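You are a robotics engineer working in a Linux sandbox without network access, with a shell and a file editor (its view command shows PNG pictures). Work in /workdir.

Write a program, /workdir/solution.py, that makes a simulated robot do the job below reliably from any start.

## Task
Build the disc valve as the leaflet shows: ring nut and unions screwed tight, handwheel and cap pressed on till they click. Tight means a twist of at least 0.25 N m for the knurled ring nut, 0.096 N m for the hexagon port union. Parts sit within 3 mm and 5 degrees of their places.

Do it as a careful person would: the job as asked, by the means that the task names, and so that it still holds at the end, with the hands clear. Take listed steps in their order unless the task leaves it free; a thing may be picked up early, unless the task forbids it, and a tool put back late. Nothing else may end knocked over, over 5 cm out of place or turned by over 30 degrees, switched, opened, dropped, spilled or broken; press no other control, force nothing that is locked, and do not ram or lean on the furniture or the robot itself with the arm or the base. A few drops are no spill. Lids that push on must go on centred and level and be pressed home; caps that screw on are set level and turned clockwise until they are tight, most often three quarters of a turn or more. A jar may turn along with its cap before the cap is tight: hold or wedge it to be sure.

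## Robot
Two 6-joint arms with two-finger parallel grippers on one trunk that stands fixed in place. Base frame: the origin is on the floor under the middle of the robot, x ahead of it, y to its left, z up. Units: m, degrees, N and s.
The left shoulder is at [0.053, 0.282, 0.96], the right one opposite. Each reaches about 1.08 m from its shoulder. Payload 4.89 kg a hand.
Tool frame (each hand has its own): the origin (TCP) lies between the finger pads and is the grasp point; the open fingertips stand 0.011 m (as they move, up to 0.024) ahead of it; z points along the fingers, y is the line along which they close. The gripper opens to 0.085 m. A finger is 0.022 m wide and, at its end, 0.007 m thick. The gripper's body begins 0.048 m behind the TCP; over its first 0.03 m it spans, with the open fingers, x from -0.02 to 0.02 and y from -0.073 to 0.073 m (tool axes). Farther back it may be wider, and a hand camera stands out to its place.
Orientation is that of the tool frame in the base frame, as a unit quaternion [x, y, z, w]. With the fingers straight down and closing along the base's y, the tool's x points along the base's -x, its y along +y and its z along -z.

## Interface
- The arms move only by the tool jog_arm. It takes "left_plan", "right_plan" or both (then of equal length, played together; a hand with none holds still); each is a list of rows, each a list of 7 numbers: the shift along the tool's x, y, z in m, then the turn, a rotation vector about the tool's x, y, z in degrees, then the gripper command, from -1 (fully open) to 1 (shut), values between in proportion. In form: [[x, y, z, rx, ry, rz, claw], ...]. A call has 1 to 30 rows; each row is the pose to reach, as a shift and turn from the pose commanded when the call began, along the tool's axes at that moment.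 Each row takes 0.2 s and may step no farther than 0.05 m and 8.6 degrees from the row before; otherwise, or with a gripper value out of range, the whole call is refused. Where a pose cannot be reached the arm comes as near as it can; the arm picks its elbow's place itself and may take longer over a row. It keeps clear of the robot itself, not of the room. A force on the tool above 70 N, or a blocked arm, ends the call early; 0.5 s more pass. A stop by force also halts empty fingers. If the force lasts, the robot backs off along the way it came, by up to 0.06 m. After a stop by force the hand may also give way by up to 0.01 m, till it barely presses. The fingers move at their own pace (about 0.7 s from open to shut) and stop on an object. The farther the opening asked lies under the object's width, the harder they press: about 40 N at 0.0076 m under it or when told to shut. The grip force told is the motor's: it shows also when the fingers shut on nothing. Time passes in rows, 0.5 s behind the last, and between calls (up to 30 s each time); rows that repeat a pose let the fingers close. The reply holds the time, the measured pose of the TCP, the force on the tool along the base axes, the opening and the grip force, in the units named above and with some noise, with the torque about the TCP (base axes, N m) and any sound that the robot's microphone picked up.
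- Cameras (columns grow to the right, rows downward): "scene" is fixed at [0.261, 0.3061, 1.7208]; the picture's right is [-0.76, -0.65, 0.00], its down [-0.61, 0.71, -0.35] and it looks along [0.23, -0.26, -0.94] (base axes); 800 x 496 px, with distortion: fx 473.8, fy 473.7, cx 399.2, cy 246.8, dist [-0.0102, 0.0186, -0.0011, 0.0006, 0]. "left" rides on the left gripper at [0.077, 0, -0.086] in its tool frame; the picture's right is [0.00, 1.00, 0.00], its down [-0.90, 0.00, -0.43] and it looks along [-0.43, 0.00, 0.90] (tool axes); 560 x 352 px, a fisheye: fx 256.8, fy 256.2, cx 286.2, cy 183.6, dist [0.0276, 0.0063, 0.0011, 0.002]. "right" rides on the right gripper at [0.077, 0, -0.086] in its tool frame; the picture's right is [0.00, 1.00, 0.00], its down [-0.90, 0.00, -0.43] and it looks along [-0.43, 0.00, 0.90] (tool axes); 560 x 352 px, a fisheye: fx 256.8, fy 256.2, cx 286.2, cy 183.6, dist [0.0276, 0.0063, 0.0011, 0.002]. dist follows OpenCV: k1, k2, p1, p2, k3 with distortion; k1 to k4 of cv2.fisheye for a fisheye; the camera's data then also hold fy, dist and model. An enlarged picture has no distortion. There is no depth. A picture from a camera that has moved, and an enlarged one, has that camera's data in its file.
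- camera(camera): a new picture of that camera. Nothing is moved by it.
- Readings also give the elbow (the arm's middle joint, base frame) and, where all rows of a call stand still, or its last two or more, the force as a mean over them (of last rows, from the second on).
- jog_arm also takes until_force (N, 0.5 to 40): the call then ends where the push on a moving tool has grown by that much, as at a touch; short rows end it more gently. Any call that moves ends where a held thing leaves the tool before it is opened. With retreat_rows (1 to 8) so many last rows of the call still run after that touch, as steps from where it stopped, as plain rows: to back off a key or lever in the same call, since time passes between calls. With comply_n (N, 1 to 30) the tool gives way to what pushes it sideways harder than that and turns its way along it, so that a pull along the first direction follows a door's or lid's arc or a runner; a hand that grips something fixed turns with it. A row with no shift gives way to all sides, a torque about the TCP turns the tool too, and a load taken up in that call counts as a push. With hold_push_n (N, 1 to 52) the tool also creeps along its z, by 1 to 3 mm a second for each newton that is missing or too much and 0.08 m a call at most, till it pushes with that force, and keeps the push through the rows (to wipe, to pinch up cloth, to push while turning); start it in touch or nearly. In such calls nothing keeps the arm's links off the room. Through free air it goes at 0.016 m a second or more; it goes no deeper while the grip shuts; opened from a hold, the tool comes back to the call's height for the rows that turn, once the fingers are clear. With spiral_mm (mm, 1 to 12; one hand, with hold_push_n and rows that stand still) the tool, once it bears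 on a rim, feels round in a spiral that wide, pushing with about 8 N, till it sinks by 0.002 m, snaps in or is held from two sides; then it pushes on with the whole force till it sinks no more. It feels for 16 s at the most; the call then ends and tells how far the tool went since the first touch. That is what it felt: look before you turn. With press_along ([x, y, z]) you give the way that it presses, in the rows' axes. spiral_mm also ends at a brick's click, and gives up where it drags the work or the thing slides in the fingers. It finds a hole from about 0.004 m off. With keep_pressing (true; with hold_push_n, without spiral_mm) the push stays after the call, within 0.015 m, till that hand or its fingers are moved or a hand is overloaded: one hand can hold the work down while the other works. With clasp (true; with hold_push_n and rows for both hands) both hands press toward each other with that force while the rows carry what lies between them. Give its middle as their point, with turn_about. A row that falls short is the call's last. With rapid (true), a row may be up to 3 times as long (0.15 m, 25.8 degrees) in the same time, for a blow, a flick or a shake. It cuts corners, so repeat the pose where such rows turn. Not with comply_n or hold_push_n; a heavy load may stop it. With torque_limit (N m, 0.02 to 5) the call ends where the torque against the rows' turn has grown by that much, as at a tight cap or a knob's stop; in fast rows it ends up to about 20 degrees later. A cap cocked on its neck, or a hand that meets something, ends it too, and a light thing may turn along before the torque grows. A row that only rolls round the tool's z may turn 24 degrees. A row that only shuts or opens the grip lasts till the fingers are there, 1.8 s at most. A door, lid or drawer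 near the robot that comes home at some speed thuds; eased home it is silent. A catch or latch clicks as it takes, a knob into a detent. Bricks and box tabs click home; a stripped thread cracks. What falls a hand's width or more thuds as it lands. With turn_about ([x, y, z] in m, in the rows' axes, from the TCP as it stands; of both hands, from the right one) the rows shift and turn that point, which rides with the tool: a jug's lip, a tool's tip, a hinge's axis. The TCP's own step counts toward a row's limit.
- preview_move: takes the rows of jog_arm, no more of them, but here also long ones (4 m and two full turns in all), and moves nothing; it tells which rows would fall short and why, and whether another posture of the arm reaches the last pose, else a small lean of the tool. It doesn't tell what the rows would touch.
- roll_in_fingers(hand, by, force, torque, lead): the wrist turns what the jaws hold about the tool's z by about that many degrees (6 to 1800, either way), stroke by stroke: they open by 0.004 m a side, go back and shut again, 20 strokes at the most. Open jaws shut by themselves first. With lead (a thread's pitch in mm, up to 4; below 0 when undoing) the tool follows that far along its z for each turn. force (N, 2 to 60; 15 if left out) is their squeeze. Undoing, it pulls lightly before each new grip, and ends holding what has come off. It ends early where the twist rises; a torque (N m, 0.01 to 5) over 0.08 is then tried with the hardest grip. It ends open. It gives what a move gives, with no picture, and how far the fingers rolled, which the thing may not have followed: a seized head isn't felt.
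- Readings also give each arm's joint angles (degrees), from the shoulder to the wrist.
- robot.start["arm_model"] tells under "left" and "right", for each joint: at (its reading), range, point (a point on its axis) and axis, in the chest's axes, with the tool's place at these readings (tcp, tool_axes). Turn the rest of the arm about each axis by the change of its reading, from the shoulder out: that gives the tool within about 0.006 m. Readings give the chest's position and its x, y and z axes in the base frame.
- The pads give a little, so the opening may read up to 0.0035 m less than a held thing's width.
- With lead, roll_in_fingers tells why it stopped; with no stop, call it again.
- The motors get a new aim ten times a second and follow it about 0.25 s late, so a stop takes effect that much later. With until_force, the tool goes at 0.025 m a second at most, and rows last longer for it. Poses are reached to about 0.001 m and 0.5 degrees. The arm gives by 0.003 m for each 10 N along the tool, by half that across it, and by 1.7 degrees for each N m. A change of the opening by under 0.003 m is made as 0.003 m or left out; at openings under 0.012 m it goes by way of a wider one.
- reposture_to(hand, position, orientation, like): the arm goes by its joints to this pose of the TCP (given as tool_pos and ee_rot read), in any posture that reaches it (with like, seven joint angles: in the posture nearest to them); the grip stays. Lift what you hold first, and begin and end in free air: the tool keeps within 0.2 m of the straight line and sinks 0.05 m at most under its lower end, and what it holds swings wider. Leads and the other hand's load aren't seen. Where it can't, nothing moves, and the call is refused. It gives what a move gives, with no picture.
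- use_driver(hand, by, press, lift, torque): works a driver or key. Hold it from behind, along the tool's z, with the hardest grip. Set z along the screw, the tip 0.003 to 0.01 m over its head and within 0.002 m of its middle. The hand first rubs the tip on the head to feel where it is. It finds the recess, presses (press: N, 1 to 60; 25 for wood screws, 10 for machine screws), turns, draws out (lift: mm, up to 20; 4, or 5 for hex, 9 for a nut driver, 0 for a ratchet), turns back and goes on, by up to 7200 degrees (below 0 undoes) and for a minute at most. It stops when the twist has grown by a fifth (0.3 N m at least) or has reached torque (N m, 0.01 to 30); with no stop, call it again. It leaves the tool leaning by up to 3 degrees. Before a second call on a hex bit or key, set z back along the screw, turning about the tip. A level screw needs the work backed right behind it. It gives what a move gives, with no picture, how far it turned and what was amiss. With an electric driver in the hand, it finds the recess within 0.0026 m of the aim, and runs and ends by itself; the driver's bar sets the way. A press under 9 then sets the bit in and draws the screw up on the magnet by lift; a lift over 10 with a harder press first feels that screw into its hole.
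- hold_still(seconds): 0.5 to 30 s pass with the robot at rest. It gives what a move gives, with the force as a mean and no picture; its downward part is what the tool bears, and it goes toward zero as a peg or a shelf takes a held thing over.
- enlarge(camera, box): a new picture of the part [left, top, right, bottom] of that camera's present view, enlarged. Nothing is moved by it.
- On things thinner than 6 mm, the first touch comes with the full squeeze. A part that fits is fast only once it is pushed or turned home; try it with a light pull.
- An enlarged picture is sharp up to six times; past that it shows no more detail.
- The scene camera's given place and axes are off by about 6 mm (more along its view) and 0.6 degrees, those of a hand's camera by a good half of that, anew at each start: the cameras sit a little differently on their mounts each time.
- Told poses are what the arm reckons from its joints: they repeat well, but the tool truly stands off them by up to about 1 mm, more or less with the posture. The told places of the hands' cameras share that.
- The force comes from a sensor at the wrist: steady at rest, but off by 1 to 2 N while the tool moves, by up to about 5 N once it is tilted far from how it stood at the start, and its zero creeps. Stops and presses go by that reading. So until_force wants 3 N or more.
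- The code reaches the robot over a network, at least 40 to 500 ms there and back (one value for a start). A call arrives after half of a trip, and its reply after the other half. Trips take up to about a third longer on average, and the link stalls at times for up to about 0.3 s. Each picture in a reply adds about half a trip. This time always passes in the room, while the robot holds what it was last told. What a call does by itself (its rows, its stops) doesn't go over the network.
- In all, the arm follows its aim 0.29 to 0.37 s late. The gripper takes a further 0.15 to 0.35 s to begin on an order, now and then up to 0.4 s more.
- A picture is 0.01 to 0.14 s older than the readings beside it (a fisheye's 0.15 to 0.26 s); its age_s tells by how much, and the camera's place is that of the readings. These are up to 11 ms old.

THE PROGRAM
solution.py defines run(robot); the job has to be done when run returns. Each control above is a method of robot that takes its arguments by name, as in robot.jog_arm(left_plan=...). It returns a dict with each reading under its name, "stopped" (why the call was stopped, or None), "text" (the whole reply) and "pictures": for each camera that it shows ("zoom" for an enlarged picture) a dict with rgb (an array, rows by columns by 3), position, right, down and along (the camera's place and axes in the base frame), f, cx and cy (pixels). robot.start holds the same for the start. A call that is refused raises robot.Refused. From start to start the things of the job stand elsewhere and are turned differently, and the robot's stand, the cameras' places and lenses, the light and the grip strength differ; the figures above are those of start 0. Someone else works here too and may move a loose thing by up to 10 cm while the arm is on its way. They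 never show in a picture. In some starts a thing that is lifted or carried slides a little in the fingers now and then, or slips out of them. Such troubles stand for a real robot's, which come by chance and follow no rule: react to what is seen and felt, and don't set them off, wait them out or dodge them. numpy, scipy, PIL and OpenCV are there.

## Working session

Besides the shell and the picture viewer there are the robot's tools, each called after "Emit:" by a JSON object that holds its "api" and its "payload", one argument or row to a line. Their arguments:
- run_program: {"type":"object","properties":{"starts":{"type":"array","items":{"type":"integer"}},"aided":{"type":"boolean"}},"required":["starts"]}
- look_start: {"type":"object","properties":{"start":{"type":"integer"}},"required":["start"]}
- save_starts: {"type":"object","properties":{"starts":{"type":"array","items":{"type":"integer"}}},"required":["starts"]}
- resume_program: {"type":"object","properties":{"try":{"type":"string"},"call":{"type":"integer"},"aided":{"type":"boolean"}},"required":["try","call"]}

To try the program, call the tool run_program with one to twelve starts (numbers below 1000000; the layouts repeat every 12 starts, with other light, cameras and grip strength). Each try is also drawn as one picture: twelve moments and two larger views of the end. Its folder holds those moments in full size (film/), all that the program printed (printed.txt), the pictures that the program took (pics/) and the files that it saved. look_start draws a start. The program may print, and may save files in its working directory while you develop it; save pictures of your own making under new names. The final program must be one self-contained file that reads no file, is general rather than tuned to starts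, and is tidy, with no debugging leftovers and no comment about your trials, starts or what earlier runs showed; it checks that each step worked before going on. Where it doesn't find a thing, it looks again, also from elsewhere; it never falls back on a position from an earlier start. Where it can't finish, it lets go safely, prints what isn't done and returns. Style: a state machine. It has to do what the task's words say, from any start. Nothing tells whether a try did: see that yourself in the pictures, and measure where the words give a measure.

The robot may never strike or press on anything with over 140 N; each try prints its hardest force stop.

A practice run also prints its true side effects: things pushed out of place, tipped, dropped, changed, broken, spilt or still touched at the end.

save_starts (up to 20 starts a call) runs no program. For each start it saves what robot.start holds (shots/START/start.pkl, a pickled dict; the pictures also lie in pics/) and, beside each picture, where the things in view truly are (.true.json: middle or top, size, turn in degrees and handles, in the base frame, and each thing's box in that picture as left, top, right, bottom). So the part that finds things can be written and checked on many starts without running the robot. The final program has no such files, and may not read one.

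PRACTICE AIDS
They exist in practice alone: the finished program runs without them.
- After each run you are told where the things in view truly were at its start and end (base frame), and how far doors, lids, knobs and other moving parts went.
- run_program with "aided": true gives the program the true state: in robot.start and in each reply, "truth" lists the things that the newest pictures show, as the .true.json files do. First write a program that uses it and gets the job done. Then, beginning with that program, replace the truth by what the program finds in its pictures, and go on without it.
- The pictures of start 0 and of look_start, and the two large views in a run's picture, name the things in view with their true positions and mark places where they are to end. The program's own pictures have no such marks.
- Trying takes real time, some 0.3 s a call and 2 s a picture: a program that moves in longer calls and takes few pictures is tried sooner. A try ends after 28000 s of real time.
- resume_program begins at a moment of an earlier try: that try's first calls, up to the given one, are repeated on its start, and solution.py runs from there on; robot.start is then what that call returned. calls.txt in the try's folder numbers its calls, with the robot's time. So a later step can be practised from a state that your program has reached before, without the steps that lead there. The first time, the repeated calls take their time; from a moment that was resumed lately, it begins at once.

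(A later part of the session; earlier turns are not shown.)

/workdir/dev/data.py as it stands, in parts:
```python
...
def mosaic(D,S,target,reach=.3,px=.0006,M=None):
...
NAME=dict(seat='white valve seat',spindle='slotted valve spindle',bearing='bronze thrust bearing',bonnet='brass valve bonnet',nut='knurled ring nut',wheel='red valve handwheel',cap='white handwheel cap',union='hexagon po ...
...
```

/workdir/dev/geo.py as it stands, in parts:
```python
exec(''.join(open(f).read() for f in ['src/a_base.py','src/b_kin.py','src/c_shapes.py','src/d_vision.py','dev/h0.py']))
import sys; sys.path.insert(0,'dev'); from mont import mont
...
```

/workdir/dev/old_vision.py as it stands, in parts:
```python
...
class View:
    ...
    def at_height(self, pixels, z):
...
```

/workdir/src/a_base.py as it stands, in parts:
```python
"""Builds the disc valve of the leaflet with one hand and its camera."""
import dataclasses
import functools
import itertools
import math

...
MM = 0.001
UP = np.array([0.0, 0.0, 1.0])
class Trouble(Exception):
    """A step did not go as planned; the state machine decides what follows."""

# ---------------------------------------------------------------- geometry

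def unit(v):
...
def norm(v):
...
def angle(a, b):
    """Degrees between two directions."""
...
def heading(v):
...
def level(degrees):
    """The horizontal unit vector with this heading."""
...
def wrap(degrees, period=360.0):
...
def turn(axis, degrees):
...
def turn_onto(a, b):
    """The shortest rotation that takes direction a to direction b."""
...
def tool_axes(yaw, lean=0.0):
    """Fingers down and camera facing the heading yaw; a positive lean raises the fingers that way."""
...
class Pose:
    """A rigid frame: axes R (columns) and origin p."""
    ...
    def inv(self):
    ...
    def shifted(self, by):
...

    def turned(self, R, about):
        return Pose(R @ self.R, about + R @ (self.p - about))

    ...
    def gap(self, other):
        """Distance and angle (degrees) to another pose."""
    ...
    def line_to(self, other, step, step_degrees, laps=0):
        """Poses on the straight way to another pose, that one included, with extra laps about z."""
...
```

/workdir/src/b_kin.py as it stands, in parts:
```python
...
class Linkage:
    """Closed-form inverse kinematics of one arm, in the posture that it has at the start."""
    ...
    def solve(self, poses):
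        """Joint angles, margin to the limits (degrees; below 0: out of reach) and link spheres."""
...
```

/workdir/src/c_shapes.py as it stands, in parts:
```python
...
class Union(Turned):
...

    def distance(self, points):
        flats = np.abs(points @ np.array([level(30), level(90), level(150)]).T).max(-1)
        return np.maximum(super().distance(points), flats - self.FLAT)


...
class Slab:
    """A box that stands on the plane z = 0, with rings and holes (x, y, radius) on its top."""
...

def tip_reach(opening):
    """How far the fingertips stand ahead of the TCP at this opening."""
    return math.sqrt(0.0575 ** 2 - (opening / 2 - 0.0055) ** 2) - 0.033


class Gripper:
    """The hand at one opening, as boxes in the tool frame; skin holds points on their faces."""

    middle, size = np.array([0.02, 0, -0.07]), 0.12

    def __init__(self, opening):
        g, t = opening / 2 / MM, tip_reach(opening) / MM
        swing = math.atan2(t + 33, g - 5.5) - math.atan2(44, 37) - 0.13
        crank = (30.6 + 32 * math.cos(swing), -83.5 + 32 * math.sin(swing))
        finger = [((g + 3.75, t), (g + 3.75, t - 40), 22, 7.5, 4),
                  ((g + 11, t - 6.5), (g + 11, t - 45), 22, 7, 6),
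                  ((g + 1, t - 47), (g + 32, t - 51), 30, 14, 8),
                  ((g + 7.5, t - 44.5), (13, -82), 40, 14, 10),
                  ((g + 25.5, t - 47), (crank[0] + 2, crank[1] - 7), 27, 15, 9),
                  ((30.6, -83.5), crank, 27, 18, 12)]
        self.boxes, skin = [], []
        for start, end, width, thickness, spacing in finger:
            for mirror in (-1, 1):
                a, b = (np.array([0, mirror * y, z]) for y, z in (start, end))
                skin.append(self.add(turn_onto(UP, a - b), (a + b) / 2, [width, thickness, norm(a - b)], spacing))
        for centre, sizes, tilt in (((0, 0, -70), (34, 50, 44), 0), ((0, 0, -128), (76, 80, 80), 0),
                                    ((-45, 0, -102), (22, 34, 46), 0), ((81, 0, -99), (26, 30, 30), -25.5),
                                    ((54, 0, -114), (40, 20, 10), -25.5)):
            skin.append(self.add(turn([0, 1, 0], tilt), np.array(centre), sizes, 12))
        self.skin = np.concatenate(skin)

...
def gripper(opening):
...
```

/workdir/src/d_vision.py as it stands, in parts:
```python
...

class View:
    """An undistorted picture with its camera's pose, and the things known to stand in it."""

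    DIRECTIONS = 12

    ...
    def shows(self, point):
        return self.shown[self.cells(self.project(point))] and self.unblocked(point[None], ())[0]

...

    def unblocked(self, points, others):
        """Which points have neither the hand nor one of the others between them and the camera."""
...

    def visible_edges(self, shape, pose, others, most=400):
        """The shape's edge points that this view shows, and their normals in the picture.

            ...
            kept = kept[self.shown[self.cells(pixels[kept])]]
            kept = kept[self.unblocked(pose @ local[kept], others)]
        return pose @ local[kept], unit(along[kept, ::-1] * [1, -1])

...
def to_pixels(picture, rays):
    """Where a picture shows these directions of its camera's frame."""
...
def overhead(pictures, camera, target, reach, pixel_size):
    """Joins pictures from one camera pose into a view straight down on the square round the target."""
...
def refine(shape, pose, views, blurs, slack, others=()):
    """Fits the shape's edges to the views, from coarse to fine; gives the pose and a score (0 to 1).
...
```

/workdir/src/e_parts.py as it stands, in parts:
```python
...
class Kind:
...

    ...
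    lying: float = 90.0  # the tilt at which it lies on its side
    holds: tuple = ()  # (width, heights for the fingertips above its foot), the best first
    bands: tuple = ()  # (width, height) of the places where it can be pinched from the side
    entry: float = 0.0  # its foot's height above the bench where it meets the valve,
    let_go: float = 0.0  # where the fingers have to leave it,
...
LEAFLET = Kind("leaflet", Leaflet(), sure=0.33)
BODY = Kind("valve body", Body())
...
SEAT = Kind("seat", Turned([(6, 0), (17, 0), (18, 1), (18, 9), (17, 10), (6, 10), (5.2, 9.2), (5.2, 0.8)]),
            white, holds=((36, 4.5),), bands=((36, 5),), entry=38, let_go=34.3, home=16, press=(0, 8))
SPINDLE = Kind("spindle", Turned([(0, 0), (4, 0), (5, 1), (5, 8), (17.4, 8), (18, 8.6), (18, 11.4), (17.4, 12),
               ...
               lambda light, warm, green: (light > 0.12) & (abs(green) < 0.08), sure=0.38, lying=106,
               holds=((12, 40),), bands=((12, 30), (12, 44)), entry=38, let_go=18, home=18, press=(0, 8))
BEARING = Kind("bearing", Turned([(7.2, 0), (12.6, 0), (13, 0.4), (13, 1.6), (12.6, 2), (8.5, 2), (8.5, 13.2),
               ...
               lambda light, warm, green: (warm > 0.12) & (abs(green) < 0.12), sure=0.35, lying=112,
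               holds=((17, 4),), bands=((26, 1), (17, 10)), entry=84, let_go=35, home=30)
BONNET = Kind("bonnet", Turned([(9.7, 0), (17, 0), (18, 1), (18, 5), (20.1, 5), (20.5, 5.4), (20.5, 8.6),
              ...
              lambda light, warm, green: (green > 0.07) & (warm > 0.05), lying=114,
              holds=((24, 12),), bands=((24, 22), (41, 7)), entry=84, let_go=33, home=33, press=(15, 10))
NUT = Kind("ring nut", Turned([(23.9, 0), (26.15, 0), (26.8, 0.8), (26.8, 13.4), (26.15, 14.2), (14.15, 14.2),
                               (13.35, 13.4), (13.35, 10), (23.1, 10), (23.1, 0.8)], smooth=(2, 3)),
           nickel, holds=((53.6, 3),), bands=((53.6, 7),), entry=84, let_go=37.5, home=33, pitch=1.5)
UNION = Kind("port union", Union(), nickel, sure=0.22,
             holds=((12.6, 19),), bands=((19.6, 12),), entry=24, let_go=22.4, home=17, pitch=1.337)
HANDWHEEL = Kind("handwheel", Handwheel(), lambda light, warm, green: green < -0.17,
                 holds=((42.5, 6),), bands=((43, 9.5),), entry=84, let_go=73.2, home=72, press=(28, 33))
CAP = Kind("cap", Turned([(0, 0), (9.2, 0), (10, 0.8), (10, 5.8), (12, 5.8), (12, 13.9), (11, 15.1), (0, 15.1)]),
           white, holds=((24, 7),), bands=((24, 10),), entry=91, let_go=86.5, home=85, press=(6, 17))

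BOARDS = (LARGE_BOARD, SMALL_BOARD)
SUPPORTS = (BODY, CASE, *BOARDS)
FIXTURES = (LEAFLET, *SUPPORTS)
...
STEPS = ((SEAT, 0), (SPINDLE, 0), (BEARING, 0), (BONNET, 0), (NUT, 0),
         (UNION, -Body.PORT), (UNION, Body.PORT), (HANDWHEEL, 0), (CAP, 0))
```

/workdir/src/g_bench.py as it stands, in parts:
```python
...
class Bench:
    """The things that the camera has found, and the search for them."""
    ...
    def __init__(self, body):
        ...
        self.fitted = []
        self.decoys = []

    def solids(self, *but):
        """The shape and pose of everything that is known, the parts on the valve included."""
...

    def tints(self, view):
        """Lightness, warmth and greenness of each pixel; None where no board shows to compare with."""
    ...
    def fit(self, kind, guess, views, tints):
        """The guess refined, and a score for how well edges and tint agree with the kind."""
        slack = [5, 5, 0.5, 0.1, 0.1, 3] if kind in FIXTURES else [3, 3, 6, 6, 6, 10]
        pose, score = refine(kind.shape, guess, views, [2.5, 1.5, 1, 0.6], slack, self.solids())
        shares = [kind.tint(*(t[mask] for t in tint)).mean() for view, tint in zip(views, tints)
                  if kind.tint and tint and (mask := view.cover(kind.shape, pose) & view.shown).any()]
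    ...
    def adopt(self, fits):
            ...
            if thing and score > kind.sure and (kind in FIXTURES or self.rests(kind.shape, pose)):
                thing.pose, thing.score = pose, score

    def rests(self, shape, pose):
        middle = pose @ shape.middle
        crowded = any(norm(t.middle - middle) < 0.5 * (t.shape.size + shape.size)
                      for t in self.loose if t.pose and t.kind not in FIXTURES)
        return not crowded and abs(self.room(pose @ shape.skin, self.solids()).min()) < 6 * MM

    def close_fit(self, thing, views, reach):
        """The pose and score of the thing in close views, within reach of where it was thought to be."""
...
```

View /workdir/dev/a.png

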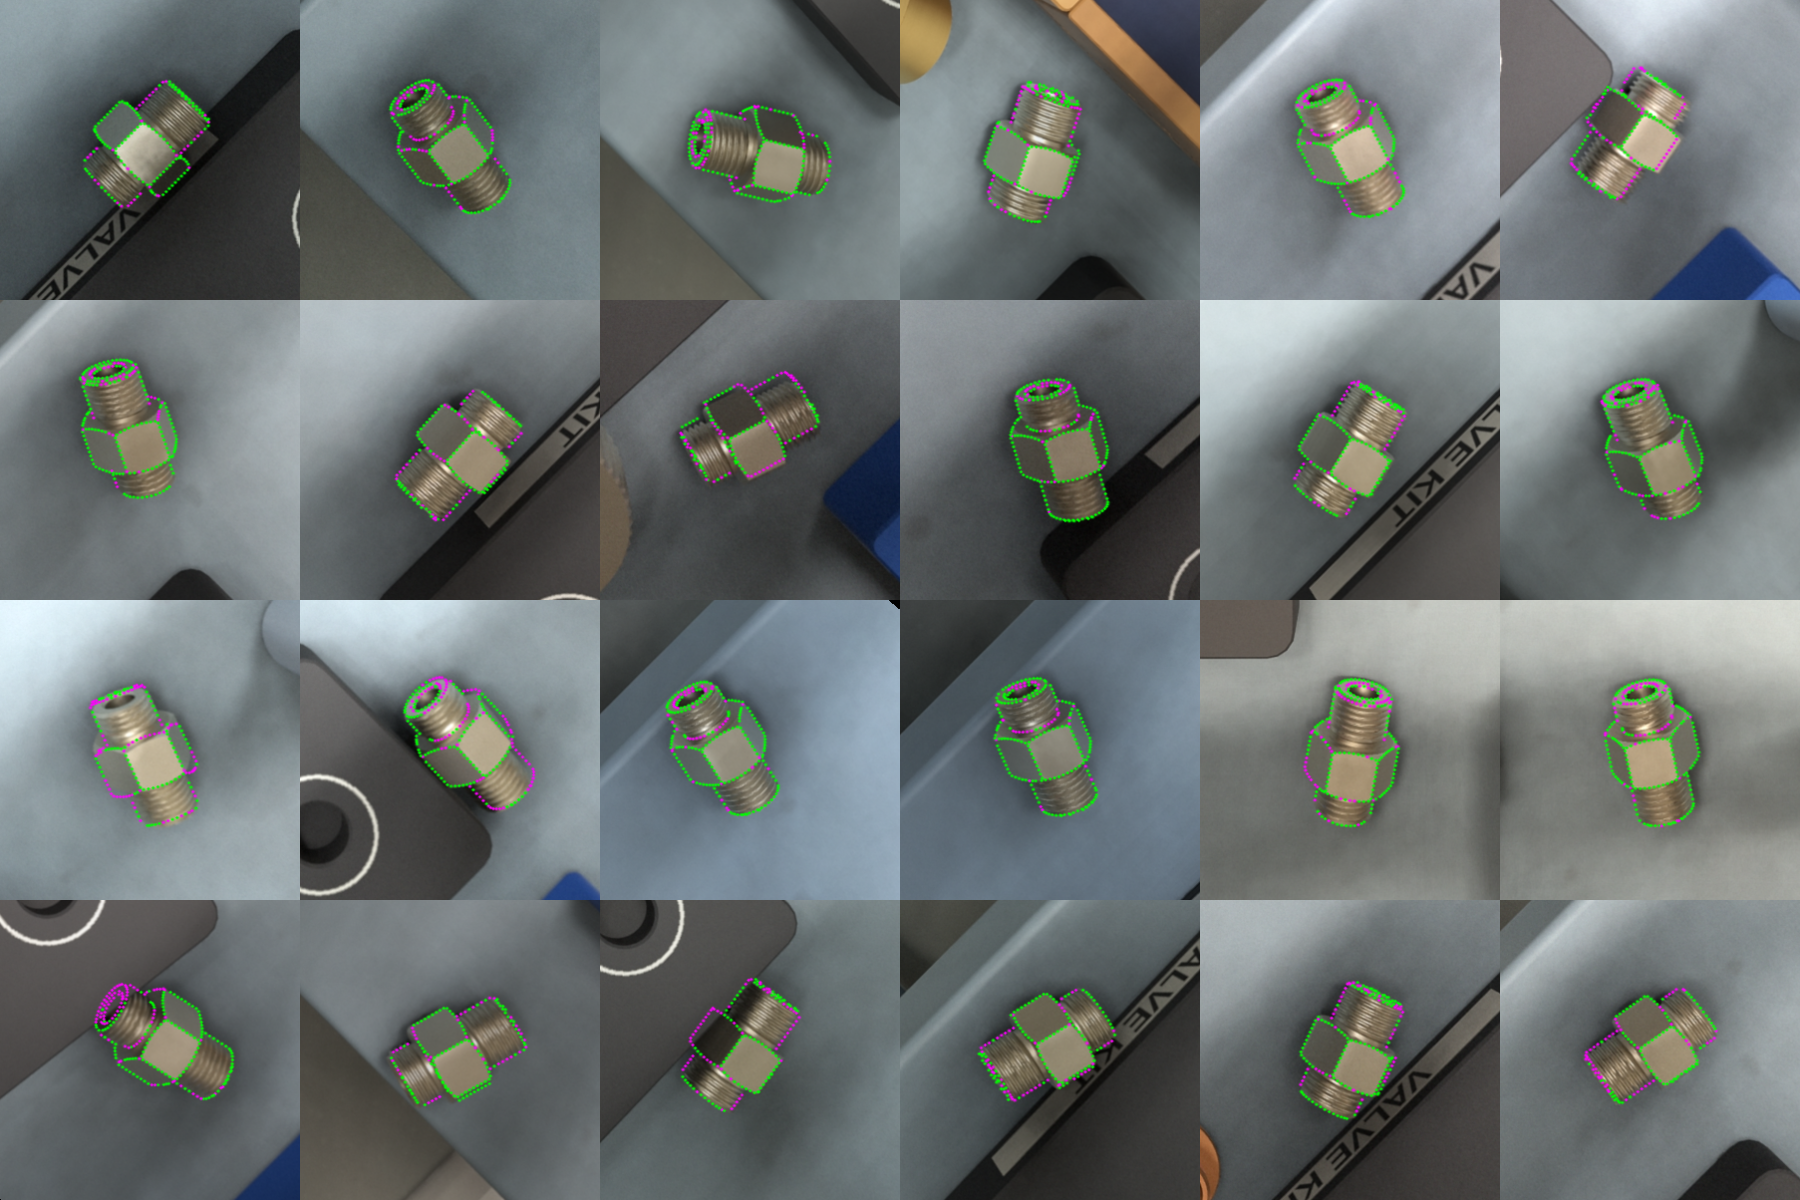

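```bash
cd /workdir
python3 - <<'E'
p='src/c_shapes.py'; s=open(p).read()
s=s.replace('''    """The hand at one opening, as boxes in the tool frame; skin holds points on their faces."""

    middle, size = np.array([0.02, 0, -0.07]), 0.12
''','''    """The hand at one opening, as boxes in the tool frame.

    skin holds points on their faces, and margins how much room each of these points wants.
    """

    middle, size = np.array([0.02, 0, -0.07]), 0.12
''')
a=s.index("        finger = [((g + 3.75"); b=s.index("    def distance(self, points):\n        return np.min([box_depth")
s=s[:a]+'''        finger = [((g + 3.75, t), (g + 3.75, t - 40), 22, 7.5, 4, 0),
                  ((g + 11, t - 6.5), (g + 11, t - 45), 22, 7, 6, 0),
                  ((g + 1, t - 47), (g + 32, t - 51), 30, 14, 8, 1),
                  ((g + 7.5, t - 44.5), (13, -82), 40, 14, 10, 2),
                  ((g + 25.5, t - 47), (crank[0] + 2, crank[1] - 7), 27, 15, 9, 2),
                  ((30.6, -83.5), crank, 27, 18, 12, 3)]
        self.boxes, self.skin, self.margins = [], np.zeros((0, 3)), np.zeros(0)
        for start, end, width, thickness, spacing, margin in finger:
            for mirror in (-1, 1):
                a, b = (np.array([0, mirror * y, z]) for y, z in (start, end))
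                self.add(turn_onto(UP, a - b), (a + b) / 2, [width, thickness, norm(a - b)], spacing, margin)
        for centre, sizes, tilt in (((0, 0, -70), (34, 50, 44), 0), ((0, 0, -128), (76, 80, 80), 0),
                                    ((-45, 0, -102), (22, 34, 46), 0), ((81, 0, -99), (26, 30, 30), -25.5),
                                    ((54, 0, -114), (40, 20, 10), -25.5)):
            self.add(turn([0, 1, 0], tilt), np.array(centre), sizes, 12, 5)

    def add(self, R, centre, sizes, spacing, margin):
        frame, half = Pose(R, centre * MM), np.array(sizes) * MM / 2
        lines = [np.linspace(-1, 1, math.ceil(size / spacing) + 1) for size in sizes]
        grid = np.stack(np.meshgrid(*lines), -1).reshape(-1, 3)
        points = frame @ (grid[np.abs(grid).max(1) == 1] * half)
        self.boxes.append((frame.inv, half))
        self.skin = np.vstack([self.skin, points])
        self.margins = np.append(self.margins, np.full(len(points), margin * MM))

'''+s[b:]
s=s.replace('''def tip_reach(opening):''','''class Balls:
    """The links of an arm that stands still."""

    def __init__(self, centres, radii):
        self.centres, self.radii = centres, radii
        self.middle = centres.mean(0)
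        self.size = (np.linalg.norm(centres - self.middle, axis=1) + radii).max()

    def distance(self, points):
        return (np.linalg.norm(points[..., None, :] - self.centres, axis=-1) - self.radii).min(-1)


def tip_reach(opening):''')
open(p,'w').write(s)

p='src/a_base.py'; s=open(p).read()
s=s.replace('''# ---------------------------------------------------------------- geometry
''','''def require(condition, complaint):
    if not condition:
        raise Trouble(complaint)


# ---------------------------------------------------------------- geometry
''')
s=s.replace('''    def turned(self, R, about):''','''    def at_height(self, z):
        return Pose(self.R, [*self.p[:2], z])

    def turned(self, R, about):''')
open(p,'w').write(s)

p='src/e_parts.py'; s=open(p).read()
s=s.replace('''    holds: tuple = ()  # (width, heights for the fingertips above its foot), the best first
    bands: tuple = ()  # (width, height) of the places where it can be pinched from the side
''','''    steady: float = 24.0  # the tilt from which it safely drops onto its foot
    hold: tuple = ()  # its width where the fingers take it from above, and their tips' height on it
    bands: tuple = ()  # (width, from height, to height) where it can be pinched from the side
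''')
s=s.replace("holds=((36, 4.5),), bands=((36, 5),)","hold=(36, 4.5), bands=((36, 1, 9),)")
s=s.replace("holds=((12, 40),), bands=((12, 30), (12, 44))","steady=-1, hold=(12, 40), bands=((12, 34, 50),)")
s=s.replace("holds=((17, 4),), bands=((26, 1), (17, 10))","hold=(17, 4), bands=((17, 6, 13), (26, 0.4, 1.6))")
s=s.replace("holds=((24, 12),), bands=((24, 22), (41, 7))","hold=(24, 12), bands=((24, 19, 28), (41, 5.4, 8.6))")
s=s.replace("holds=((53.6, 3),), bands=((53.6, 7),)","hold=(53.6, 3), bands=((53.6, 1, 13),)")
s=s.replace("holds=((12.6, 19),), bands=((19.6, 12),)","steady=0, hold=(12.6, 19), bands=((19.6, 7.7, 16.3),)")
s=s.replace("holds=((42.5, 6),), bands=((43, 9.5),)","hold=(42.5, 6), bands=((43, 1, 18),)")
s=s.replace("holds=((24, 7),), bands=((24, 10),)","hold=(24, 7), bands=((24, 6, 14),)")
open(p,'w').write(s)
E
cat > src/f_hand.py <<'E'


# ---------------------------------------------------------------- one arm with its gripper and camera

def camera_of(picture):
    axes = np.stack([picture["right"], picture["down"], picture["along"]], 1)
    return Pose(Rotation.from_matrix(axes).as_matrix(), picture["position"])


class Hand:
    """Turns poses into rows for one arm, and keeps its latest readings."""

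    WIDEST = 0.085

    def __init__(self, robot, side):
        self.robot, self.side = robot, side
        self.linkage = Linkage(robot.start, side)
        self.clicks = 0
        self.note(robot.start)
        self.lens = robot.start["pictures"][side]
        self.told_mount = self.mount = self.pose.inv @ camera_of(self.lens)
        self.claw = -1.0
        self.load = self.held = None  # the shape in the fingers, and its pose in the tool frame

    def note(self, reply):
        side = self.side
        self.pose = Pose(Rotation.from_quat(reply[side + "_ee_rot"]).as_matrix(), reply[side + "_tool_pos"])
        self.opening = reply[side + "_opening"]
        self.force = np.array(reply.get(side + "_mean force", reply[side + "_contact_force"]))
        self.torque = np.array(reply[side + "_wrist_torque"])
        self.stopped = reply.get("stopped")
        self.clicks += bool(re.search(r"heard:.*(snap|click)", reply.get("text", "")))

    @property
    def yaw(self):
        return heading(self.pose.R[:, 1]) - 90

    def play(self, poses, **options):
        """Runs through the poses, a row each; tells whether the arm got to the end unstopped."""
        base = self.pose
        for first in range(0, len(poses), 30):
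            steps = [base.inv @ pose for pose in poses[first:first + 30]]
            rows = [[*step.p.tolist(), *Rotation.from_matrix(step.R).as_rotvec(degrees=True).tolist(), self.claw]
                    for step in steps]
            self.note(self.robot.jog_arm(**{self.side + "_plan": rows}, **options))
            base = base @ steps[-1]
            distance, degrees = base.gap(self.pose)
            if self.stopped or distance > 20 * MM or degrees > 10:
                return False
        return "hold_push_n" in options or (distance < 5 * MM and degrees < 3)

    def way_to(self, goal, step, start=None):
        """Poses straight to the goal, rolling the way that keeps the wrist within its range."""
        start = start or self.pose
        for laps in (0, 1, -1):
            poses = start.line_to(goal, step, 8.0, laps)
            if np.abs(np.diff(self.linkage.solve([start] + poses)[0], axis=0)).max() < 45:
                return poses
        return None

    def glide(self, goal, step=0.02, rest=0, **options):
        poses = self.way_to(goal, step)
        return poses is not None and self.play(poses + [goal] * rest, **options)

    def rise(self, by):
        return self.glide(self.pose.shifted(by * UP), 10 * MM)

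    def feel_towards(self, goal, force):
        """Creeps to the goal; tells whether it touched something on the way."""
        return not self.glide(goal, 3 * MM, until_force=force)

    def rolls(self, degrees, step):
        """Poses that roll the tool clockwise about its own axis."""
        count = max(1, math.ceil(abs(degrees) / step))
        return [self.pose @ Pose(turn(UP, degrees * (k + 1) / count)) for k in range(count)]

    def grip(self, opening):
        claw = float(np.clip(1 - 2 * opening / self.WIDEST, -1, 1))
        if abs(claw - self.claw) > 1e-3:
            self.claw = claw
            self.play([self.pose])

    def let_go(self, opening):
        self.grip(opening)
        self.load = self.held = None

    def rest(self, seconds=0.5):
        self.note(self.robot.hold_still(seconds=seconds))

    def snap(self, point, radius):
        """An enlarged picture of the ball round the point."""
        frame, camera = np.array(self.lens["rgb"].shape[1::-1]), self.pose @ self.mount
        half = self.lens["f"] * math.atan(radius / norm(point - camera.p))
        half = int(np.clip(half, frame[0] / 14, frame[1] / 2))
        middle = np.clip(np.round(to_pixels(self.lens, camera.inv @ point)), half, frame - half).astype(int)
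        box = [*(middle - half).tolist(), *(middle + half).tolist()]
        picture = self.robot.enlarge(camera=self.side, box=box)["pictures"]["zoom"]
        self.pose = Pose(camera_of(picture).R @ self.told_mount.R.T, self.pose.p)
        return picture

    def blockers(self):
        load = [(self.load, self.pose @ self.held)] if self.load else []
        return [(gripper(self.opening), self.pose), *load]

    def view(self, point, radius):
        picture = self.snap(point, radius)
        return View(picture["rgb"], picture["f"], (picture["cx"], picture["cy"]), self.pose @ self.mount,
                    self.blockers())

    def map_view(self, point, reach, pixel_size):
        """A view straight down on the square round the point; a fine one is made of four pictures."""
        if 2 * reach / pixel_size < 600:
            pictures = [self.snap(point, reach)]
        else:
            pictures = [self.snap(point + 0.62 * reach * level(self.yaw + 45 + 90 * k), 0.53 * reach)
                        for k in range(4)]
        view = overhead(pictures, self.pose @ self.mount, point, reach, pixel_size)
        view.blockers = self.blockers()
        return view

    def viewpoint(self, point, yaw, lean, distance):
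        """The tool pose that has the point in the middle of the picture."""
        camera = Pose(tool_axes(yaw, lean)) @ self.mount
        return Pose(tool_axes(yaw, lean), point - distance * camera.z - camera.p)

    def lookout(self, point, yaw, aside=0.0):
        """The tool pose from which the camera overlooks the bench round the point."""
        eye = point + 0.54 * UP + 0.03 * level(yaw) + aside * level(yaw + 90)
        return Pose(tool_axes(yaw, -10), eye - tool_axes(yaw, -10) @ self.mount.p)

    def yaw_for_wrist(self, point, degrees):
        """The yaw at which the upright tool has its wrist that far clockwise of the middle of its range."""
        yaws = np.arange(0, 360, 2.0)
        wrist = self.linkage.solve([Pose(tool_axes(yaw), point) for yaw in yaws])[0][:, 5]
        return yaws[np.abs(self.linkage.roll_sign * (wrist - self.linkage.limits[5].mean()) - degrees).argmin()]

    def park(self):
        """Goes up and then aside, next to its own shoulder."""
        shoulder = self.linkage.points[0]
        out = np.sign(shoulder[1])
        goal = Pose(tool_axes(30 * out), shoulder + [0.25, 0.17 * out, 0.19])
        return self.glide(self.pose.at_height(max(goal.p[2], self.pose.p[2])), 0.04) and self.glide(goal, 0.045)
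E
sed -i 's/^import math$/import math\nimport re/' src/a_base.py
cat > src/h_plan.py <<'E'


# ---------------------------------------------------------------- planning grasps and moves

@dataclasses.dataclass
class Grasp:
    """A tool pose at which the fingers shut on that width, and how the hand gets there."""

    tool: Pose
    width: float
    opening: float = 0.0
    hover: Pose = None


def fan(step):
    """Angles round the circle, the smallest first."""
    return sorted(np.arange(-180, 180, step), key=abs)


class Planner:
    """Finds poses and routes that the arm reaches and that keep clear of all known things."""

    HOVER = 36 * MM
    STEEPEST = 62

    def __init__(self, hand, idle, bench):
        self.hand, self.bench = hand, bench
        _, _, centres, radii = idle.linkage.solve([idle.pose])
        stand = Pose(None, [idle.linkage.points[0][0], 0, 0])
        self.robot = [(Balls(centres[0], radii), Pose()), (gripper(idle.opening), idle.pose),
                      (Slab(230, 1100, (idle.linkage.points[0][2] - 0.15) / MM), stand)]

    def reaches(self, tools, solids):
        """Which of the poses the arm gets to with its links in free air."""
        _, margin, centres, radii = self.hand.linkage.solve(tools)
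        room = self.bench.room(centres[:, 8:], solids + self.robot, 0.09) - radii[8:]
        return (margin > 4) & (room.min(1) > 10 * MM)

    def room(self, tool, opening, solids):
        """The least room that the gripper has at this pose."""
        model = gripper(opening)
        return (self.bench.room(tool @ model.skin, solids + self.robot) - model.margins).min()

    def is_free(self, tools, solids, margin):
        """Whether the hand as it is, with its load, has that much room at all these poses."""
        hand = self.hand
        return self.reaches(tools, solids).all() and all(
            self.room(tool, hand.opening, solids) > margin
            and (not hand.load or self.bench.room((tool @ hand.held) @ hand.load.skin, solids).min() > margin)
            for tool in tools)

    def route(self, goal):
        """Rows to the goal: straight if that is free, else up, across and down, as low as may be."""
        hand, start, solids = self.hand, self.hand.pose, self.bench.solids()
        step = 22 * MM if hand.load else 35 * MM
        lowest = self.bench.top + (70 * MM if norm((goal.p - start.p)[:2]) > 40 * MM else 0)
        highest = max(start.p[2], goal.p[2], lowest)
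        legs = [(start, goal)] if min(start.p[2], goal.p[2]) > lowest else []
        legs += [(start.at_height(highest + rise), goal.at_height(highest + rise))
                 for rise in (0, 0.015, 0.03, 0.05, 0.08, 0.12, 0.18, 0.26)]
        for first, last in legs:
            samples = hand.way_to(last, 12 * MM, first)
            if samples and self.is_free([first] + samples, solids, 10 * MM):
                up = start.line_to(first, 15 * MM, 8) + [first] if start.gap(first)[0] > MM else []
                down = [last] + last.line_to(goal, 15 * MM, 8) if last.gap(goal)[0] > MM else []
                return up + hand.way_to(last, step, first) + down + [goal] * 2
        raise Trouble("there is no free way for the hand")

    def viewpoint(self, point, lean, distance, yaw, *but):
        """A free pose with a clear sight of the point, as like the one asked for as may be."""
        hand, solids = self.hand, self.bench.solids()
        marks = point + np.array([15 * MM * UP + 12 * MM * level(90 * k) for k in range(4)])
        for farther, share, change in itertools.product((0, 0.04, 0.1), (1, 0.5), fan(30)):
            tool = hand.viewpoint(point, yaw + change, share * lean, distance + farther)
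            if (self.is_free([tool], solids, 14 * MM)
                    and in_sight(marks, (tool @ hand.mount).p, self.bench.solids(*but)).all()):
                return tool
        raise Trouble("there is no place to look from")

    def approach(self, grasp, thing, pose):
        """Completes the grasp with an opening and a hover pose, or gives None if it cannot be made."""
        others, itself, tool = self.bench.solids(thing), [(thing.shape, pose)], grasp.tool
        shut = gripper(grasp.width + 1 * MM)
        if (self.room(tool, grasp.width, others) < 0.6 * MM
                or thing.shape.distance((pose.inv @ tool) @ shut.skin).min() < -0.5 * MM):
            return None
        for play, back in itertools.product((14, 10, 7, 5), (UP, -tool.z)):
            opening = grasp.width + play * MM
            way = [tool.shifted(share * self.HOVER * back) for share in (0, 0.15, 0.35, 0.6, 1)]
            if (all(self.room(at, opening, others + itself) > 0.8 * MM for at in way)
                    and self.reaches(way + [tool.shifted(0.08 * UP)], others).all()):
                return Grasp(tool, grasp.width, opening, way[-1])
        return None

    def grasp_from_above(self, thing, pose):
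        """The roomiest grasp along the thing's axis: the one by which it is fitted."""
        if angle(pose.z, UP) > 50:
            return None
        width, tips = (size * MM for size in thing.kind.hold)
        first = heading(pose.R[:, 0]) + 15
        yaws = sorted(first + np.arange(0, 360, 30 if thing.kind is HANDWHEEL else 15),
                      key=lambda yaw: abs(wrap(yaw - self.hand.yaw)))
        found = []
        for yaw in yaws:
            tool = Pose(turn_onto(UP, pose.z) @ tool_axes(yaw), pose @ ((tips + tip_reach(width)) * UP))
            if grasp := self.approach(Grasp(tool, width), thing, pose):
                spare = self.room(tool, grasp.opening + 4 * MM, self.bench.solids(thing))
                found.append((min(spare, 2 * MM) + grasp.opening - width, grasp))
                if found[-1][0] > 15.5 * MM:
                    break
        return max(found, key=lambda pair: pair[0], default=(0, None))[1]

    def pinches(self, thing, pose):
        """Grasps across the thing or from end to end, each with how much of the pads bears (mm)."""
        upright = abs(pose.z[2]) > 0.94
        frames = []
        for yaw in np.arange(0, 360, 45) if upright else heading(pose.z) + np.array([0, 180]):
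            for lean in range(-60, 61, 5):
                R = tool_axes(yaw, lean)
                R = turn_onto(R[:, 1], R[:, 1] - pose.z * (pose.z @ R[:, 1])) @ R
                frames += [(R, width, np.linspace(low, high, 5)) for width, low, high in thing.kind.bands]
        if abs(pose.z[2]) < 0.5:
            for sign in (-1, 1):
                R = tool_axes(heading(sign * pose.z) - 90)
                height = thing.shape.height / MM
                frames.append((turn_onto(R[:, 1], sign * pose.z) @ R, height, np.full(5, height / 2)))
        for R, width, heights in frames:
            line = np.outer(heights - heights.mean(), pose.z) @ R
            for aside, depth in itertools.product(np.arange(-9, 10, 1.5), (1, 2, 3, 4, 5.5, 7, 10)):
                inset = np.minimum(depth - line[:, 2], 11 - np.abs(aside + line[:, 0]))
                place = np.array([aside * MM, 0, tip_reach(width * MM) - depth * MM])
                yield (np.clip(inset, 0, 6).mean(),
                       Grasp(Pose(R, pose @ (heights.mean() * MM * UP) - R @ place), width * MM))

    def turnings(self, thing, pose, tilts):
        """Grasps that can bring the thing to one of the tilts on level ground, the surest first.

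        With each comes the thing's orientation there.
        """
        found, known = [], {}
        foot = (pose @ thing.shape.skin)[:, 2].min()
        for bearing, grasp in self.pinches(thing, pose):
            R, key = grasp.tool.R, (grasp.tool.R.tobytes(), grasp.width)
            if key not in known:
                known[key] = self.droop(R, grasp.width), []
                for tilt, sign in itertools.product(tilts, (1, -1)):
                    swing = turn_onto(pose.z, turn(R[:, 1] * [1, 1, 0], sign * tilt) @ UP)
                    if angle(swing @ R[:, 2], -UP) < self.STEEPEST and (tilt or sign > 0):
                        low = (thing.shape.skin @ (swing @ pose.R)[2]).min() + self.droop(swing @ R, grasp.width)
                        known[key][1].append((tilt, swing, low))
            droop, swings = known[key]
            for tilt, swing, low in swings:
                spare = min(grasp.tool.p[2] - droop - max(self.bench.top, foot - 16 * MM),
                            swing[2] @ (grasp.tool.p - pose.p) - low)
                if bearing > 1.3 and spare > 0.9 * MM:
                    steep = max(angle(R[:, 2], -UP), angle(swing @ R[:, 2], -UP))
                    merit = bearing + min(spare / MM, 2) / 2 - 0.03 * steep - 0.08 * abs(tilt - tilts[0])
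                    found.append((merit, grasp, swing @ pose.R))
        return [entry[1:] for entry in sorted(found, key=lambda entry: -entry[0])]

    @staticmethod
    def droop(R, opening):
        """How far the gripper reaches below its TCP."""
        return (gripper(opening).margins - gripper(opening).skin @ R[2]).max()

    def open_spots(self, thing, near):
        """Level places with room round them, the best for a thing that is now near that point first."""
        bench, size = self.bench, thing.shape.size
        line = np.arange(-0.26, 0.26, 8 * MM)
        grid = np.stack(np.meshgrid(line, line, [0]), -1).reshape(-1, 3) + [*bench.body.pose.p[:2], bench.top]
        outline = cv2.convexHull(np.float32(bench.footholds))
        inland = np.array([cv2.pointPolygonTest(outline, point[:2].tolist(), True) for point in grid]) > 15 * MM
        grounds = [(grid[inland], None)]
        for board in (t for t in bench.loose if t.pose and t.kind in BOARDS):
            points = grid + board.shape.height * UP
            sunk = board.pose.inv @ (points - 8 * MM * UP)
            ring = [0 * UP] + [0.6 * size * level(45 * k) for k in range(8)]
            grounds.append((points[np.all([board.shape.distance(sunk + out) < -4 * MM for out in ring], 0)], board))
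        rated = []
        for points, board in grounds:
            room = bench.room(points + 8 * MM * UP, bench.solids(thing, board), 0.06, floor=False)
            merit = np.minimum(room, size + 30 * MM) - 0.12 * np.linalg.norm(points - near, axis=1)
            rated += zip(merit[room > size + 6 * MM], points[room > size + 6 * MM])
        spots = []
        for _, point in sorted(rated, key=lambda pair: -pair[0]):
            if len(spots) < 14 and all(norm(point - other) > 30 * MM for other in spots):
                spots.append(point)
        return spots

    def settings(self, thing, R, held, width, spots):
        """Poses on the spots, turned from R about the vertical, at which the hand can leave the thing."""
        others, shape = self.bench.solids(thing), thing.shape
        for spot in spots:
            x, y, _ = R @ shape.middle
            first = Pose(R, spot - [x, y, (shape.skin @ R[2]).min()])
            poses = [first.turned(turn(UP, change), spot) for change in fan(20)]
            tools = [pose @ held.inv for pose in poses]
            able = self.reaches(tools, others) & self.reaches([tool.shifted(0.08 * UP) for tool in tools], others)
            for pose, tool in itertools.compress(zip(poses, tools), able):
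                if (self.room(tool, width + 12 * MM, others) > 0.5 * MM
                        and self.room(tool.shifted(3 * MM * UP), width + 18 * MM, others) > 3 * MM):
                    yield pose

    def able_turnings(self, thing, pose, tilts, most):
        """Those turnings whose grasps can be made, at most two for each orientation of the tool."""
        tried, made = collections.Counter(), collections.Counter()
        for grasp, R in self.turnings(thing, pose, tilts):
            key = grasp.tool.R.tobytes()
            if made.total() < most and tried[key] < 25 and made[key] < 2:
                tried[key] += 1
                if grasp := self.approach(grasp, thing, pose):
                    made[key] += 1
                    yield grasp, R

    def righting(self, thing, pose, most=8):
        """A grasp, and the pose to set the thing down in so that it ends upright; or None."""
        tilts = [tilt for tilt in (0, 12, 24) if tilt <= thing.kind.steady]
        spots = self.open_spots(thing, pose.p)
        for grasp, R in self.able_turnings(thing, pose, tilts, most):
            settings = self.settings(thing, R, grasp.tool.inv @ pose, grasp.width, spots)
            for rest in itertools.islice(settings, 20):
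                stood = Pose(None, [*rest.p[:2], (rest @ thing.shape.skin)[:, 2].min()])
                if self.grasp_from_above(thing, stood):
                    return grasp, rest
        return None

    def fitting(self, kind, site, held, width, yaw):
        """The tool pose, near that yaw, that has the held thing upright at the site; or None."""
        solids = self.bench.solids()
        for change in fan(15):
            R = turn_onto(tool_axes(yaw + change) @ held.z, UP) @ tool_axes(yaw + change)
            tool = Pose(R, site - R @ held.p)
            way = [tool.shifted(height * MM * UP) for height in (kind.let_go, kind.entry + 12)]
            if self.reaches(way, solids).all() and self.room(way[0], width + 5 * MM, solids) > -1.5 * MM:
                return tool
        return None

    def plan(self, thing, site):
        """The next grasp on the thing, and where to set it down; None there means: fit it."""
        pose, kind = thing.pose, thing.kind
        if grasp := self.grasp_from_above(thing, pose):
            return grasp, None
        if kind.steady < 0:
            for grasp, _ in self.able_turnings(thing, pose, [0], 8):
                if self.fitting(kind, site, grasp.tool.inv @ pose, grasp.width, self.hand.yaw):
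                    return grasp, None
        elif plan := self.righting(thing, pose):
            return plan
        spots, fallback = self.open_spots(thing, pose.p), None
        for grasp, R in self.able_turnings(thing, pose, [kind.lying], 3):
            for spot in spots[:6]:
                settings = self.settings(thing, R, grasp.tool.inv @ pose, grasp.width, [spot])
                for rest in itertools.islice(settings, 0, None, 3):
                    fallback = fallback or (grasp, rest)
                    if kind.steady < 0 or self.righting(thing, rest, 2):
                        return grasp, rest
        require(fallback, f"the {kind.name} cannot be grasped where it lies")
        return fallback
E
sed -i 's/^import dataclasses$/import collections\nimport dataclasses/' src/a_base.py
python3 - <<'E'
p='/workdir/src/d_vision.py'; s=open(p).read()
a=s.index("    def unblocked("); b=s.index("    def visible_edges(")
s=s[:a]+s[b:]
s=s.replace('''class View:
''','''def in_sight(points, eye, solids):
    """Which points have none of the solids between them and the eye."""
    free = np.ones(len(points), bool)
    if not len(points):
        return free
    middle = points.mean(0)
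    spread = np.linalg.norm(points - middle, axis=1).max()
    steps = np.geomspace(1.5 * MM, max(norm(eye - middle) - 0.04, 0.02), 28)
    sight = points[:, None] + unit(eye - points)[:, None] * steps[:, None]
    for shape, pose in solids:
        near = np.linalg.norm(sight.mean(0) - pose @ shape.middle, axis=1) < shape.size + spread
        if near.any():
            free[free] = shape.distance(pose.inv @ sight[free][:, near]).min(1) > -0.3 * MM
    return free


class View:
''')
s=s.replace("self.unblocked(point[None], ())[0]","in_sight(point[None], self.camera.p, self.blockers)[0]")
s=s.replace("self.unblocked(pose @ local[kept], others)","in_sight(pose @ local[kept], self.camera.p, [*self.blockers, *others])")
open(p,'w').write(s)
p='/workdir/src/g_bench.py'; s=open(p).read()
a=s.index("    def solids("); b=s.index("    def tints(")
s=s[:a]+'''    def riders(self, body, *but):
        """The shape and pose of the parts on the valve, with the body at this pose."""
        return [(t.shape, body @ t.pose) for t in self.fitted if body and t not in but]

    def solids(self, *but):
        """The shape and pose of everything that is known."""
        return [(t.shape, t.pose) for t in self.loose if t.pose and t not in but] + self.riders(self.body.pose, *but)

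    def room(self, points, solids, most=20 * MM, floor=True):
        """How far each point is from the solids and the bench top, up to the most."""
        room = np.minimum(points[..., 2] - self.top, most) if floor else np.full(points.shape[:-1], most)
        flat = points.reshape(-1, 3)
        low, high = flat.min(0, initial=9), flat.max(0, initial=-9)
        for shape, pose in solids:
            middle = pose @ shape.middle
            if norm(middle - np.clip(middle, low, high)) < shape.size + most:
                beyond = np.linalg.norm(points - middle, axis=-1) - shape.size
                near = beyond < most
                room[near] = np.minimum(room[near], np.maximum(shape.distance(pose.inv @ points[near]), beyond[near]))
        return room

'''+s[b:]
s=s.replace('''        self.decoys = []
''','''        self.decoys = []
        self.footholds = [body.p[:2]]  # places that are known to be over the bench top
''')
s=s.replace('''                thing.pose, thing.score = pose, score

    def rests''','''                thing.pose, thing.score = pose, score
                if kind in SUPPORTS:
                    self.footholds += list((pose @ kind.shape.skin)[::8, :2])
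                elif kind is not LEAFLET and score > 0.4:
                    self.footholds.append(thing.middle[:2])

    def rests''')
s=s.replace('''        slack = [5, 5, 0.5, 0.1, 0.1, 3] if kind in FIXTURES else [3, 3, 6, 6, 6, 10]
        pose, score = refine(kind.shape, guess, views, [2.5, 1.5, 1, 0.6], slack, self.solids())
''','''        slack, others = [3, 3, 6, 6, 6, 10], self.solids() + self.riders(kind is BODY and guess)
        if kind in FIXTURES:
            guess, slack = Pose(turn(UP, heading(guess.R[:, 0])), guess.p).at_height(self.top), [5, 5, 0.1, 0.02, 0.02, 3]
        pose, score = refine(kind.shape, guess, views, [2.5, 1.5, 1, 0.6], slack, others)
''')
open(p,'w').write(s)
E
cat > dev/p1.py <<'E'
exec(open('/workdir/dev/data.py').read())
TR=pickle.load(open('dev/true021.pkl','rb'))
def world(i):
    D=load(i); b=Bench(D['B'])
    class Rb: start=dict(D['start'],pictures=D['pics'])
    h=Hand(Rb,D['side']); o=Hand(Rb,'left' if D['side']=='right' else 'right'); h.mount=D['M']
    sh=o.linkage.points[0]; out=np.sign(sh[1]); o.pose=Pose(tool_axes(30*out),sh+[.25,.17*out,.19])
    for t,(n,P) in zip(b.loose,pickle.load(open(f'/tmp/stock{i}.pkl','rb'))):
        t.pose=P and Pose(*P)
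        if t.kind in SUPPORTS: b.footholds+=list((t.pose@t.shape.skin)[::8,:2])
        elif t.kind is not LEAFLET: b.footholds.append(t.middle[:2])
    for name,tr,S in D['close']:
        c=np.array(tr['centre']); t=[t for t in b.loose if t.pose and NAME[KN[t.kind]]==name and norm(t.middle-c)<.02][0]
        t.pose,s=b.close_fit(t,[mosaic(D,[S],t.middle,.05,.00022)],.008)
        if t.kind is SEAT and t.pose.z[2]<0: t.pose=t.pose@Pose(turn([1,0,0],180),[0,0,.01])
        if t.kind is UNION and abs(tr['tilt']-90)<2:
            z=unit(t.pose.z*[1,1,0]); R=np.stack([np.cross(UP,z),np.cross(z,np.cross(UP,z)),z],1); m=t.middle; m[2]=b.top+.0085+(.016 if c[2]>.76 else 0); t.pose=Pose(R,m-R@t.shape.middle)
        elif tr['tilt']<2: t.pose=Pose(turn(UP,heading(t.pose.R[:,0])),[*t.pose.p[:2],b.top+round((t.pose.p[2]-b.top)/.008)*.008])
    return D,b,h,Planner(h,o,b)
if __name__=='__main__':
  for i in map(int,sys.argv[1].split(',')):
    D,b,h,pl=world(i); h.pose=Pose(tool_axes(D['yaw']),D['B'].p+.15*UP)
    for kind,x in STEPS:
        t=next(t for t in b.loose if t.kind is kind); site=b.body.pose@[x,0,0]; msg=f'{i} {KN[kind]} tilt {angle(t.pose.z,UP):.0f}:'; t0=time.time(); n=0
        for n in range(4):
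            try: g,rest=pl.plan(t,site)
            except Trouble as e: msg+=' FAIL '+str(e); break
            H=g.tool.inv@t.pose; c=H@t.shape.middle
            msg+=f' [w{g.width*1e3:.0f}+{(g.opening-g.width)*1e3:.0f} lean {angle(g.tool.z,-UP):.0f} x{c[0]*1e3:.0f} d{(tip_reach(g.width)-c[2])*1e3:.1f}'
            if rest is None:
                f=pl.fitting(kind,site,H,g.width,h.yaw); msg+=' fit]' if f else ' NOFIT]'; break
            msg+=f' -> tilt {angle(rest.z,UP):.0f} lean {angle((rest@H.inv).z,-UP):.0f} {norm(rest.p-t.pose.p)*1e3:.0f}mm z{((rest@t.shape.skin)[:,2].min()-b.top)*1e3:.0f}]'
            t.pose=rest if angle(rest.z,UP)>40 else Pose(None,[*rest.p[:2],(rest@t.shape.skin)[:,2].min()])
        if n or 'fit]' not in msg or '+14 lean 0' not in msg: print(msg,f'{time.time()-t0:.1f}s',flush=True)
        b.loose.remove(t); t.pose=Pose(None,[x,0,kind.home*MM]); b.fitted.append(t)
E
dev/two.sh dev/p1.py
```

```text
0 union tilt 90: [w20+7 lean 60 x-5 d4.3 -> tilt 0 lean 30 101mm z16] [w13+14 lean 0 x0 d-5.5 fit] 0.2s
0 union tilt 90: [w27+14 lean 0 x5 d7.0 -> tilt 90 lean 0 44mm z16] [w20+14 lean 30 x1 d3.7 -> tilt 0 lean 60 11mm z16] [w13+14 lean 0 x0 d-5.5 fit] 1.4s
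1 bonnet tilt 114: [w29+5 lean 24 x6 d4.0 -> tilt 114 lean 49 94mm z16] [w41+14 lean 45 x-4 d9.7 -> tilt 24 lean 45 17mm z16] [w24+14 lean 0 x0 d2.5 fit] 4.1s
1 union tilt 90: [w20+14 lean 30 x1 d2.7 -> tilt 0 lean 60 81mm z16] [w13+14 lean 0 x0 d-5.5 fit] 0.5s
1 union tilt 90: [w20+14 lean 0 x-1 d7.0 -> tilt 90 lean 0 52mm z16] [w20+14 lean 30 x1 d3.8 -> tilt 0 lean 60 11mm z16] [w13+14 lean 0 x0 d-5.5 fit] 1.7s
2 union tilt 90: [w20+14 lean 50 x-4 d3.1 -> tilt 0 lean 40 91mm z16] [w13+14 lean 0 x0 d-5.5 fit] 0.2s
2 union tilt 90: [w27+14 lean 0 x-3 d7.0 -> tilt 90 lean 0 78mm z16] [w20+14 lean 35 x1 d3.9 -> tilt 0 lean 55 23mm z16] [w13+14 lean 0 x0 d-5.5 fit] 2.5s
2 wheel tilt 26: [w42+14 lean 26 x-0 d3.5 fit] 0.1s
3 union tilt 90: [w27+14 lean 0 x-4 d7.0 -> tilt 90 lean 0 52mm z16] [w20+14 lean 30 x-0 d3.8 -> tilt 0 lean 60 16mm z16] [w13+14 lean 0 x0 d-5.5 fit] 1.6s
3 union tilt 90: [w20+14 lean 60 x-5 d4.3 -> tilt 0 lean 30 71mm z16] [w13+14 lean 0 x0 d-5.5 fit] 0.2s
4 nut tilt 21: [w54+14 lean 21 x-0 d4.1 fit] 0.0s
4 union tilt 90: [w20+7 lean 0 x-7 d5.5 -> tilt 90 lean 0 48mm z16] [w20+14 lean 60 x-4 d5.3 -> tilt 0 lean 30 16mm z16] [w13+14 lean 0 x0 d-5.5 fit] 1.6s
4 union tilt 90: [w27+10 lean 0 x-5 d7.0 -> tilt 90 lean 0 58mm z0] [w20+14 lean 50 x4 d3.1 -> tilt 0 lean 40 10mm z0] [w13+14 lean 0 x0 d-5.5 fit] 0.7s
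5 union tilt 90: [w27+7 lean 0 x1 d7.0 -> tilt 90 lean 0 46mm z16] [w20+14 lean 55 x4 d4.2 -> tilt 0 lean 35 28mm z16] [w13+14 lean 0 x0 d-5.5 fit] 2.4s
5 union tilt 90: [w20+14 lean 60 x-5 d3.3 -> tilt 0 lean 30 9mm z0] [w13+14 lean 0 x0 d-5.5 fit] 0.2s
6 union tilt 90: [w27+14 lean 0 x1 d7.0 -> tilt 90 lean 0 73mm z16] [w20+14 lean 40 x-1 d4.0 -> tilt 0 lean 50 9mm z16] [w13+14 lean 0 x0 d-5.5 fit] 1.5s
6 union tilt 90: [w20+14 lean 60 x-5 d4.3 -> tilt 0 lean 30 9mm z0] [w13+14 lean 0 x0 d-5.5 fit] 0.2s
7 seat tilt 43: [w36+14 lean 5 x4 d7.0 -> tilt 24 lean 14 38mm z0] [w36+14 lean 0 x0 d0.5 fit] 0.5s
7 union tilt 90: [w20+14 lean 50 x-4 d3.1 -> tilt 0 lean 40 82mm z16] [w13+14 lean 0 x0 d-5.5 fit] 0.2s
7 union tilt 90: [w20+14 lean 50 x-4 d3.1 -> tilt 0 lean 40 40mm z0] [w13+14 lean 0 x0 d-5.5 fit] 0.2s
8 union tilt 90: [w20+14 lean 50 x-4 d3.1 -> tilt 0 lean 40 11mm z0] [w13+14 lean 0 x0 d-5.5 fit] 0.2s
8 union tilt 90: [w20+14 lean 30 x1 d2.7 -> tilt 0 lean 60 126mm z16] [w13+14 lean 0 x0 d-5.5 fit] 0.2s
9 nut tilt 20: [w54+14 lean 20 x-0 d4.1 fit] 0.0s
9 union tilt 90: [w27+14 lean 0 x-5 d7.0 -> tilt 90 lean 0 44mm z0] [w20+14 lean 50 x4 d3.1 -> tilt 0 lean 40 16mm z0] [w13+14 lean 0 x0 d-5.5 fit] 0.7s
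9 union tilt 90: [w20+14 lean 5 x6 d5.4 -> tilt 90 lean 5 53mm z16] [w20+14 lean 30 x1 d3.8 -> tilt 0 lean 60 9mm z16] [w13+14 lean 0 x0 d-5.5 fit] 2.3s
10 union tilt 90: [w27+14 lean 0 x-5 d7.0 -> tilt 90 lean 0 24mm z16] [w20+14 lean 30 x1 d3.8 -> tilt 0 lean 60 16mm z16] [w13+14 lean 0 x0 d-5.5 fit] 1.3s
10 union tilt 90: FAIL the port union cannot be grasped where it lies 1.3s
11 union tilt 90: FAIL the port union cannot be grasped where it lies 1.7s
11 union tilt 90: [w20+10 lean 50 x-4 d3.1 -> tilt 0 lean 40 72mm z16] [w13+14 lean 0 x0 d-5.5 fit] 0.2s
```

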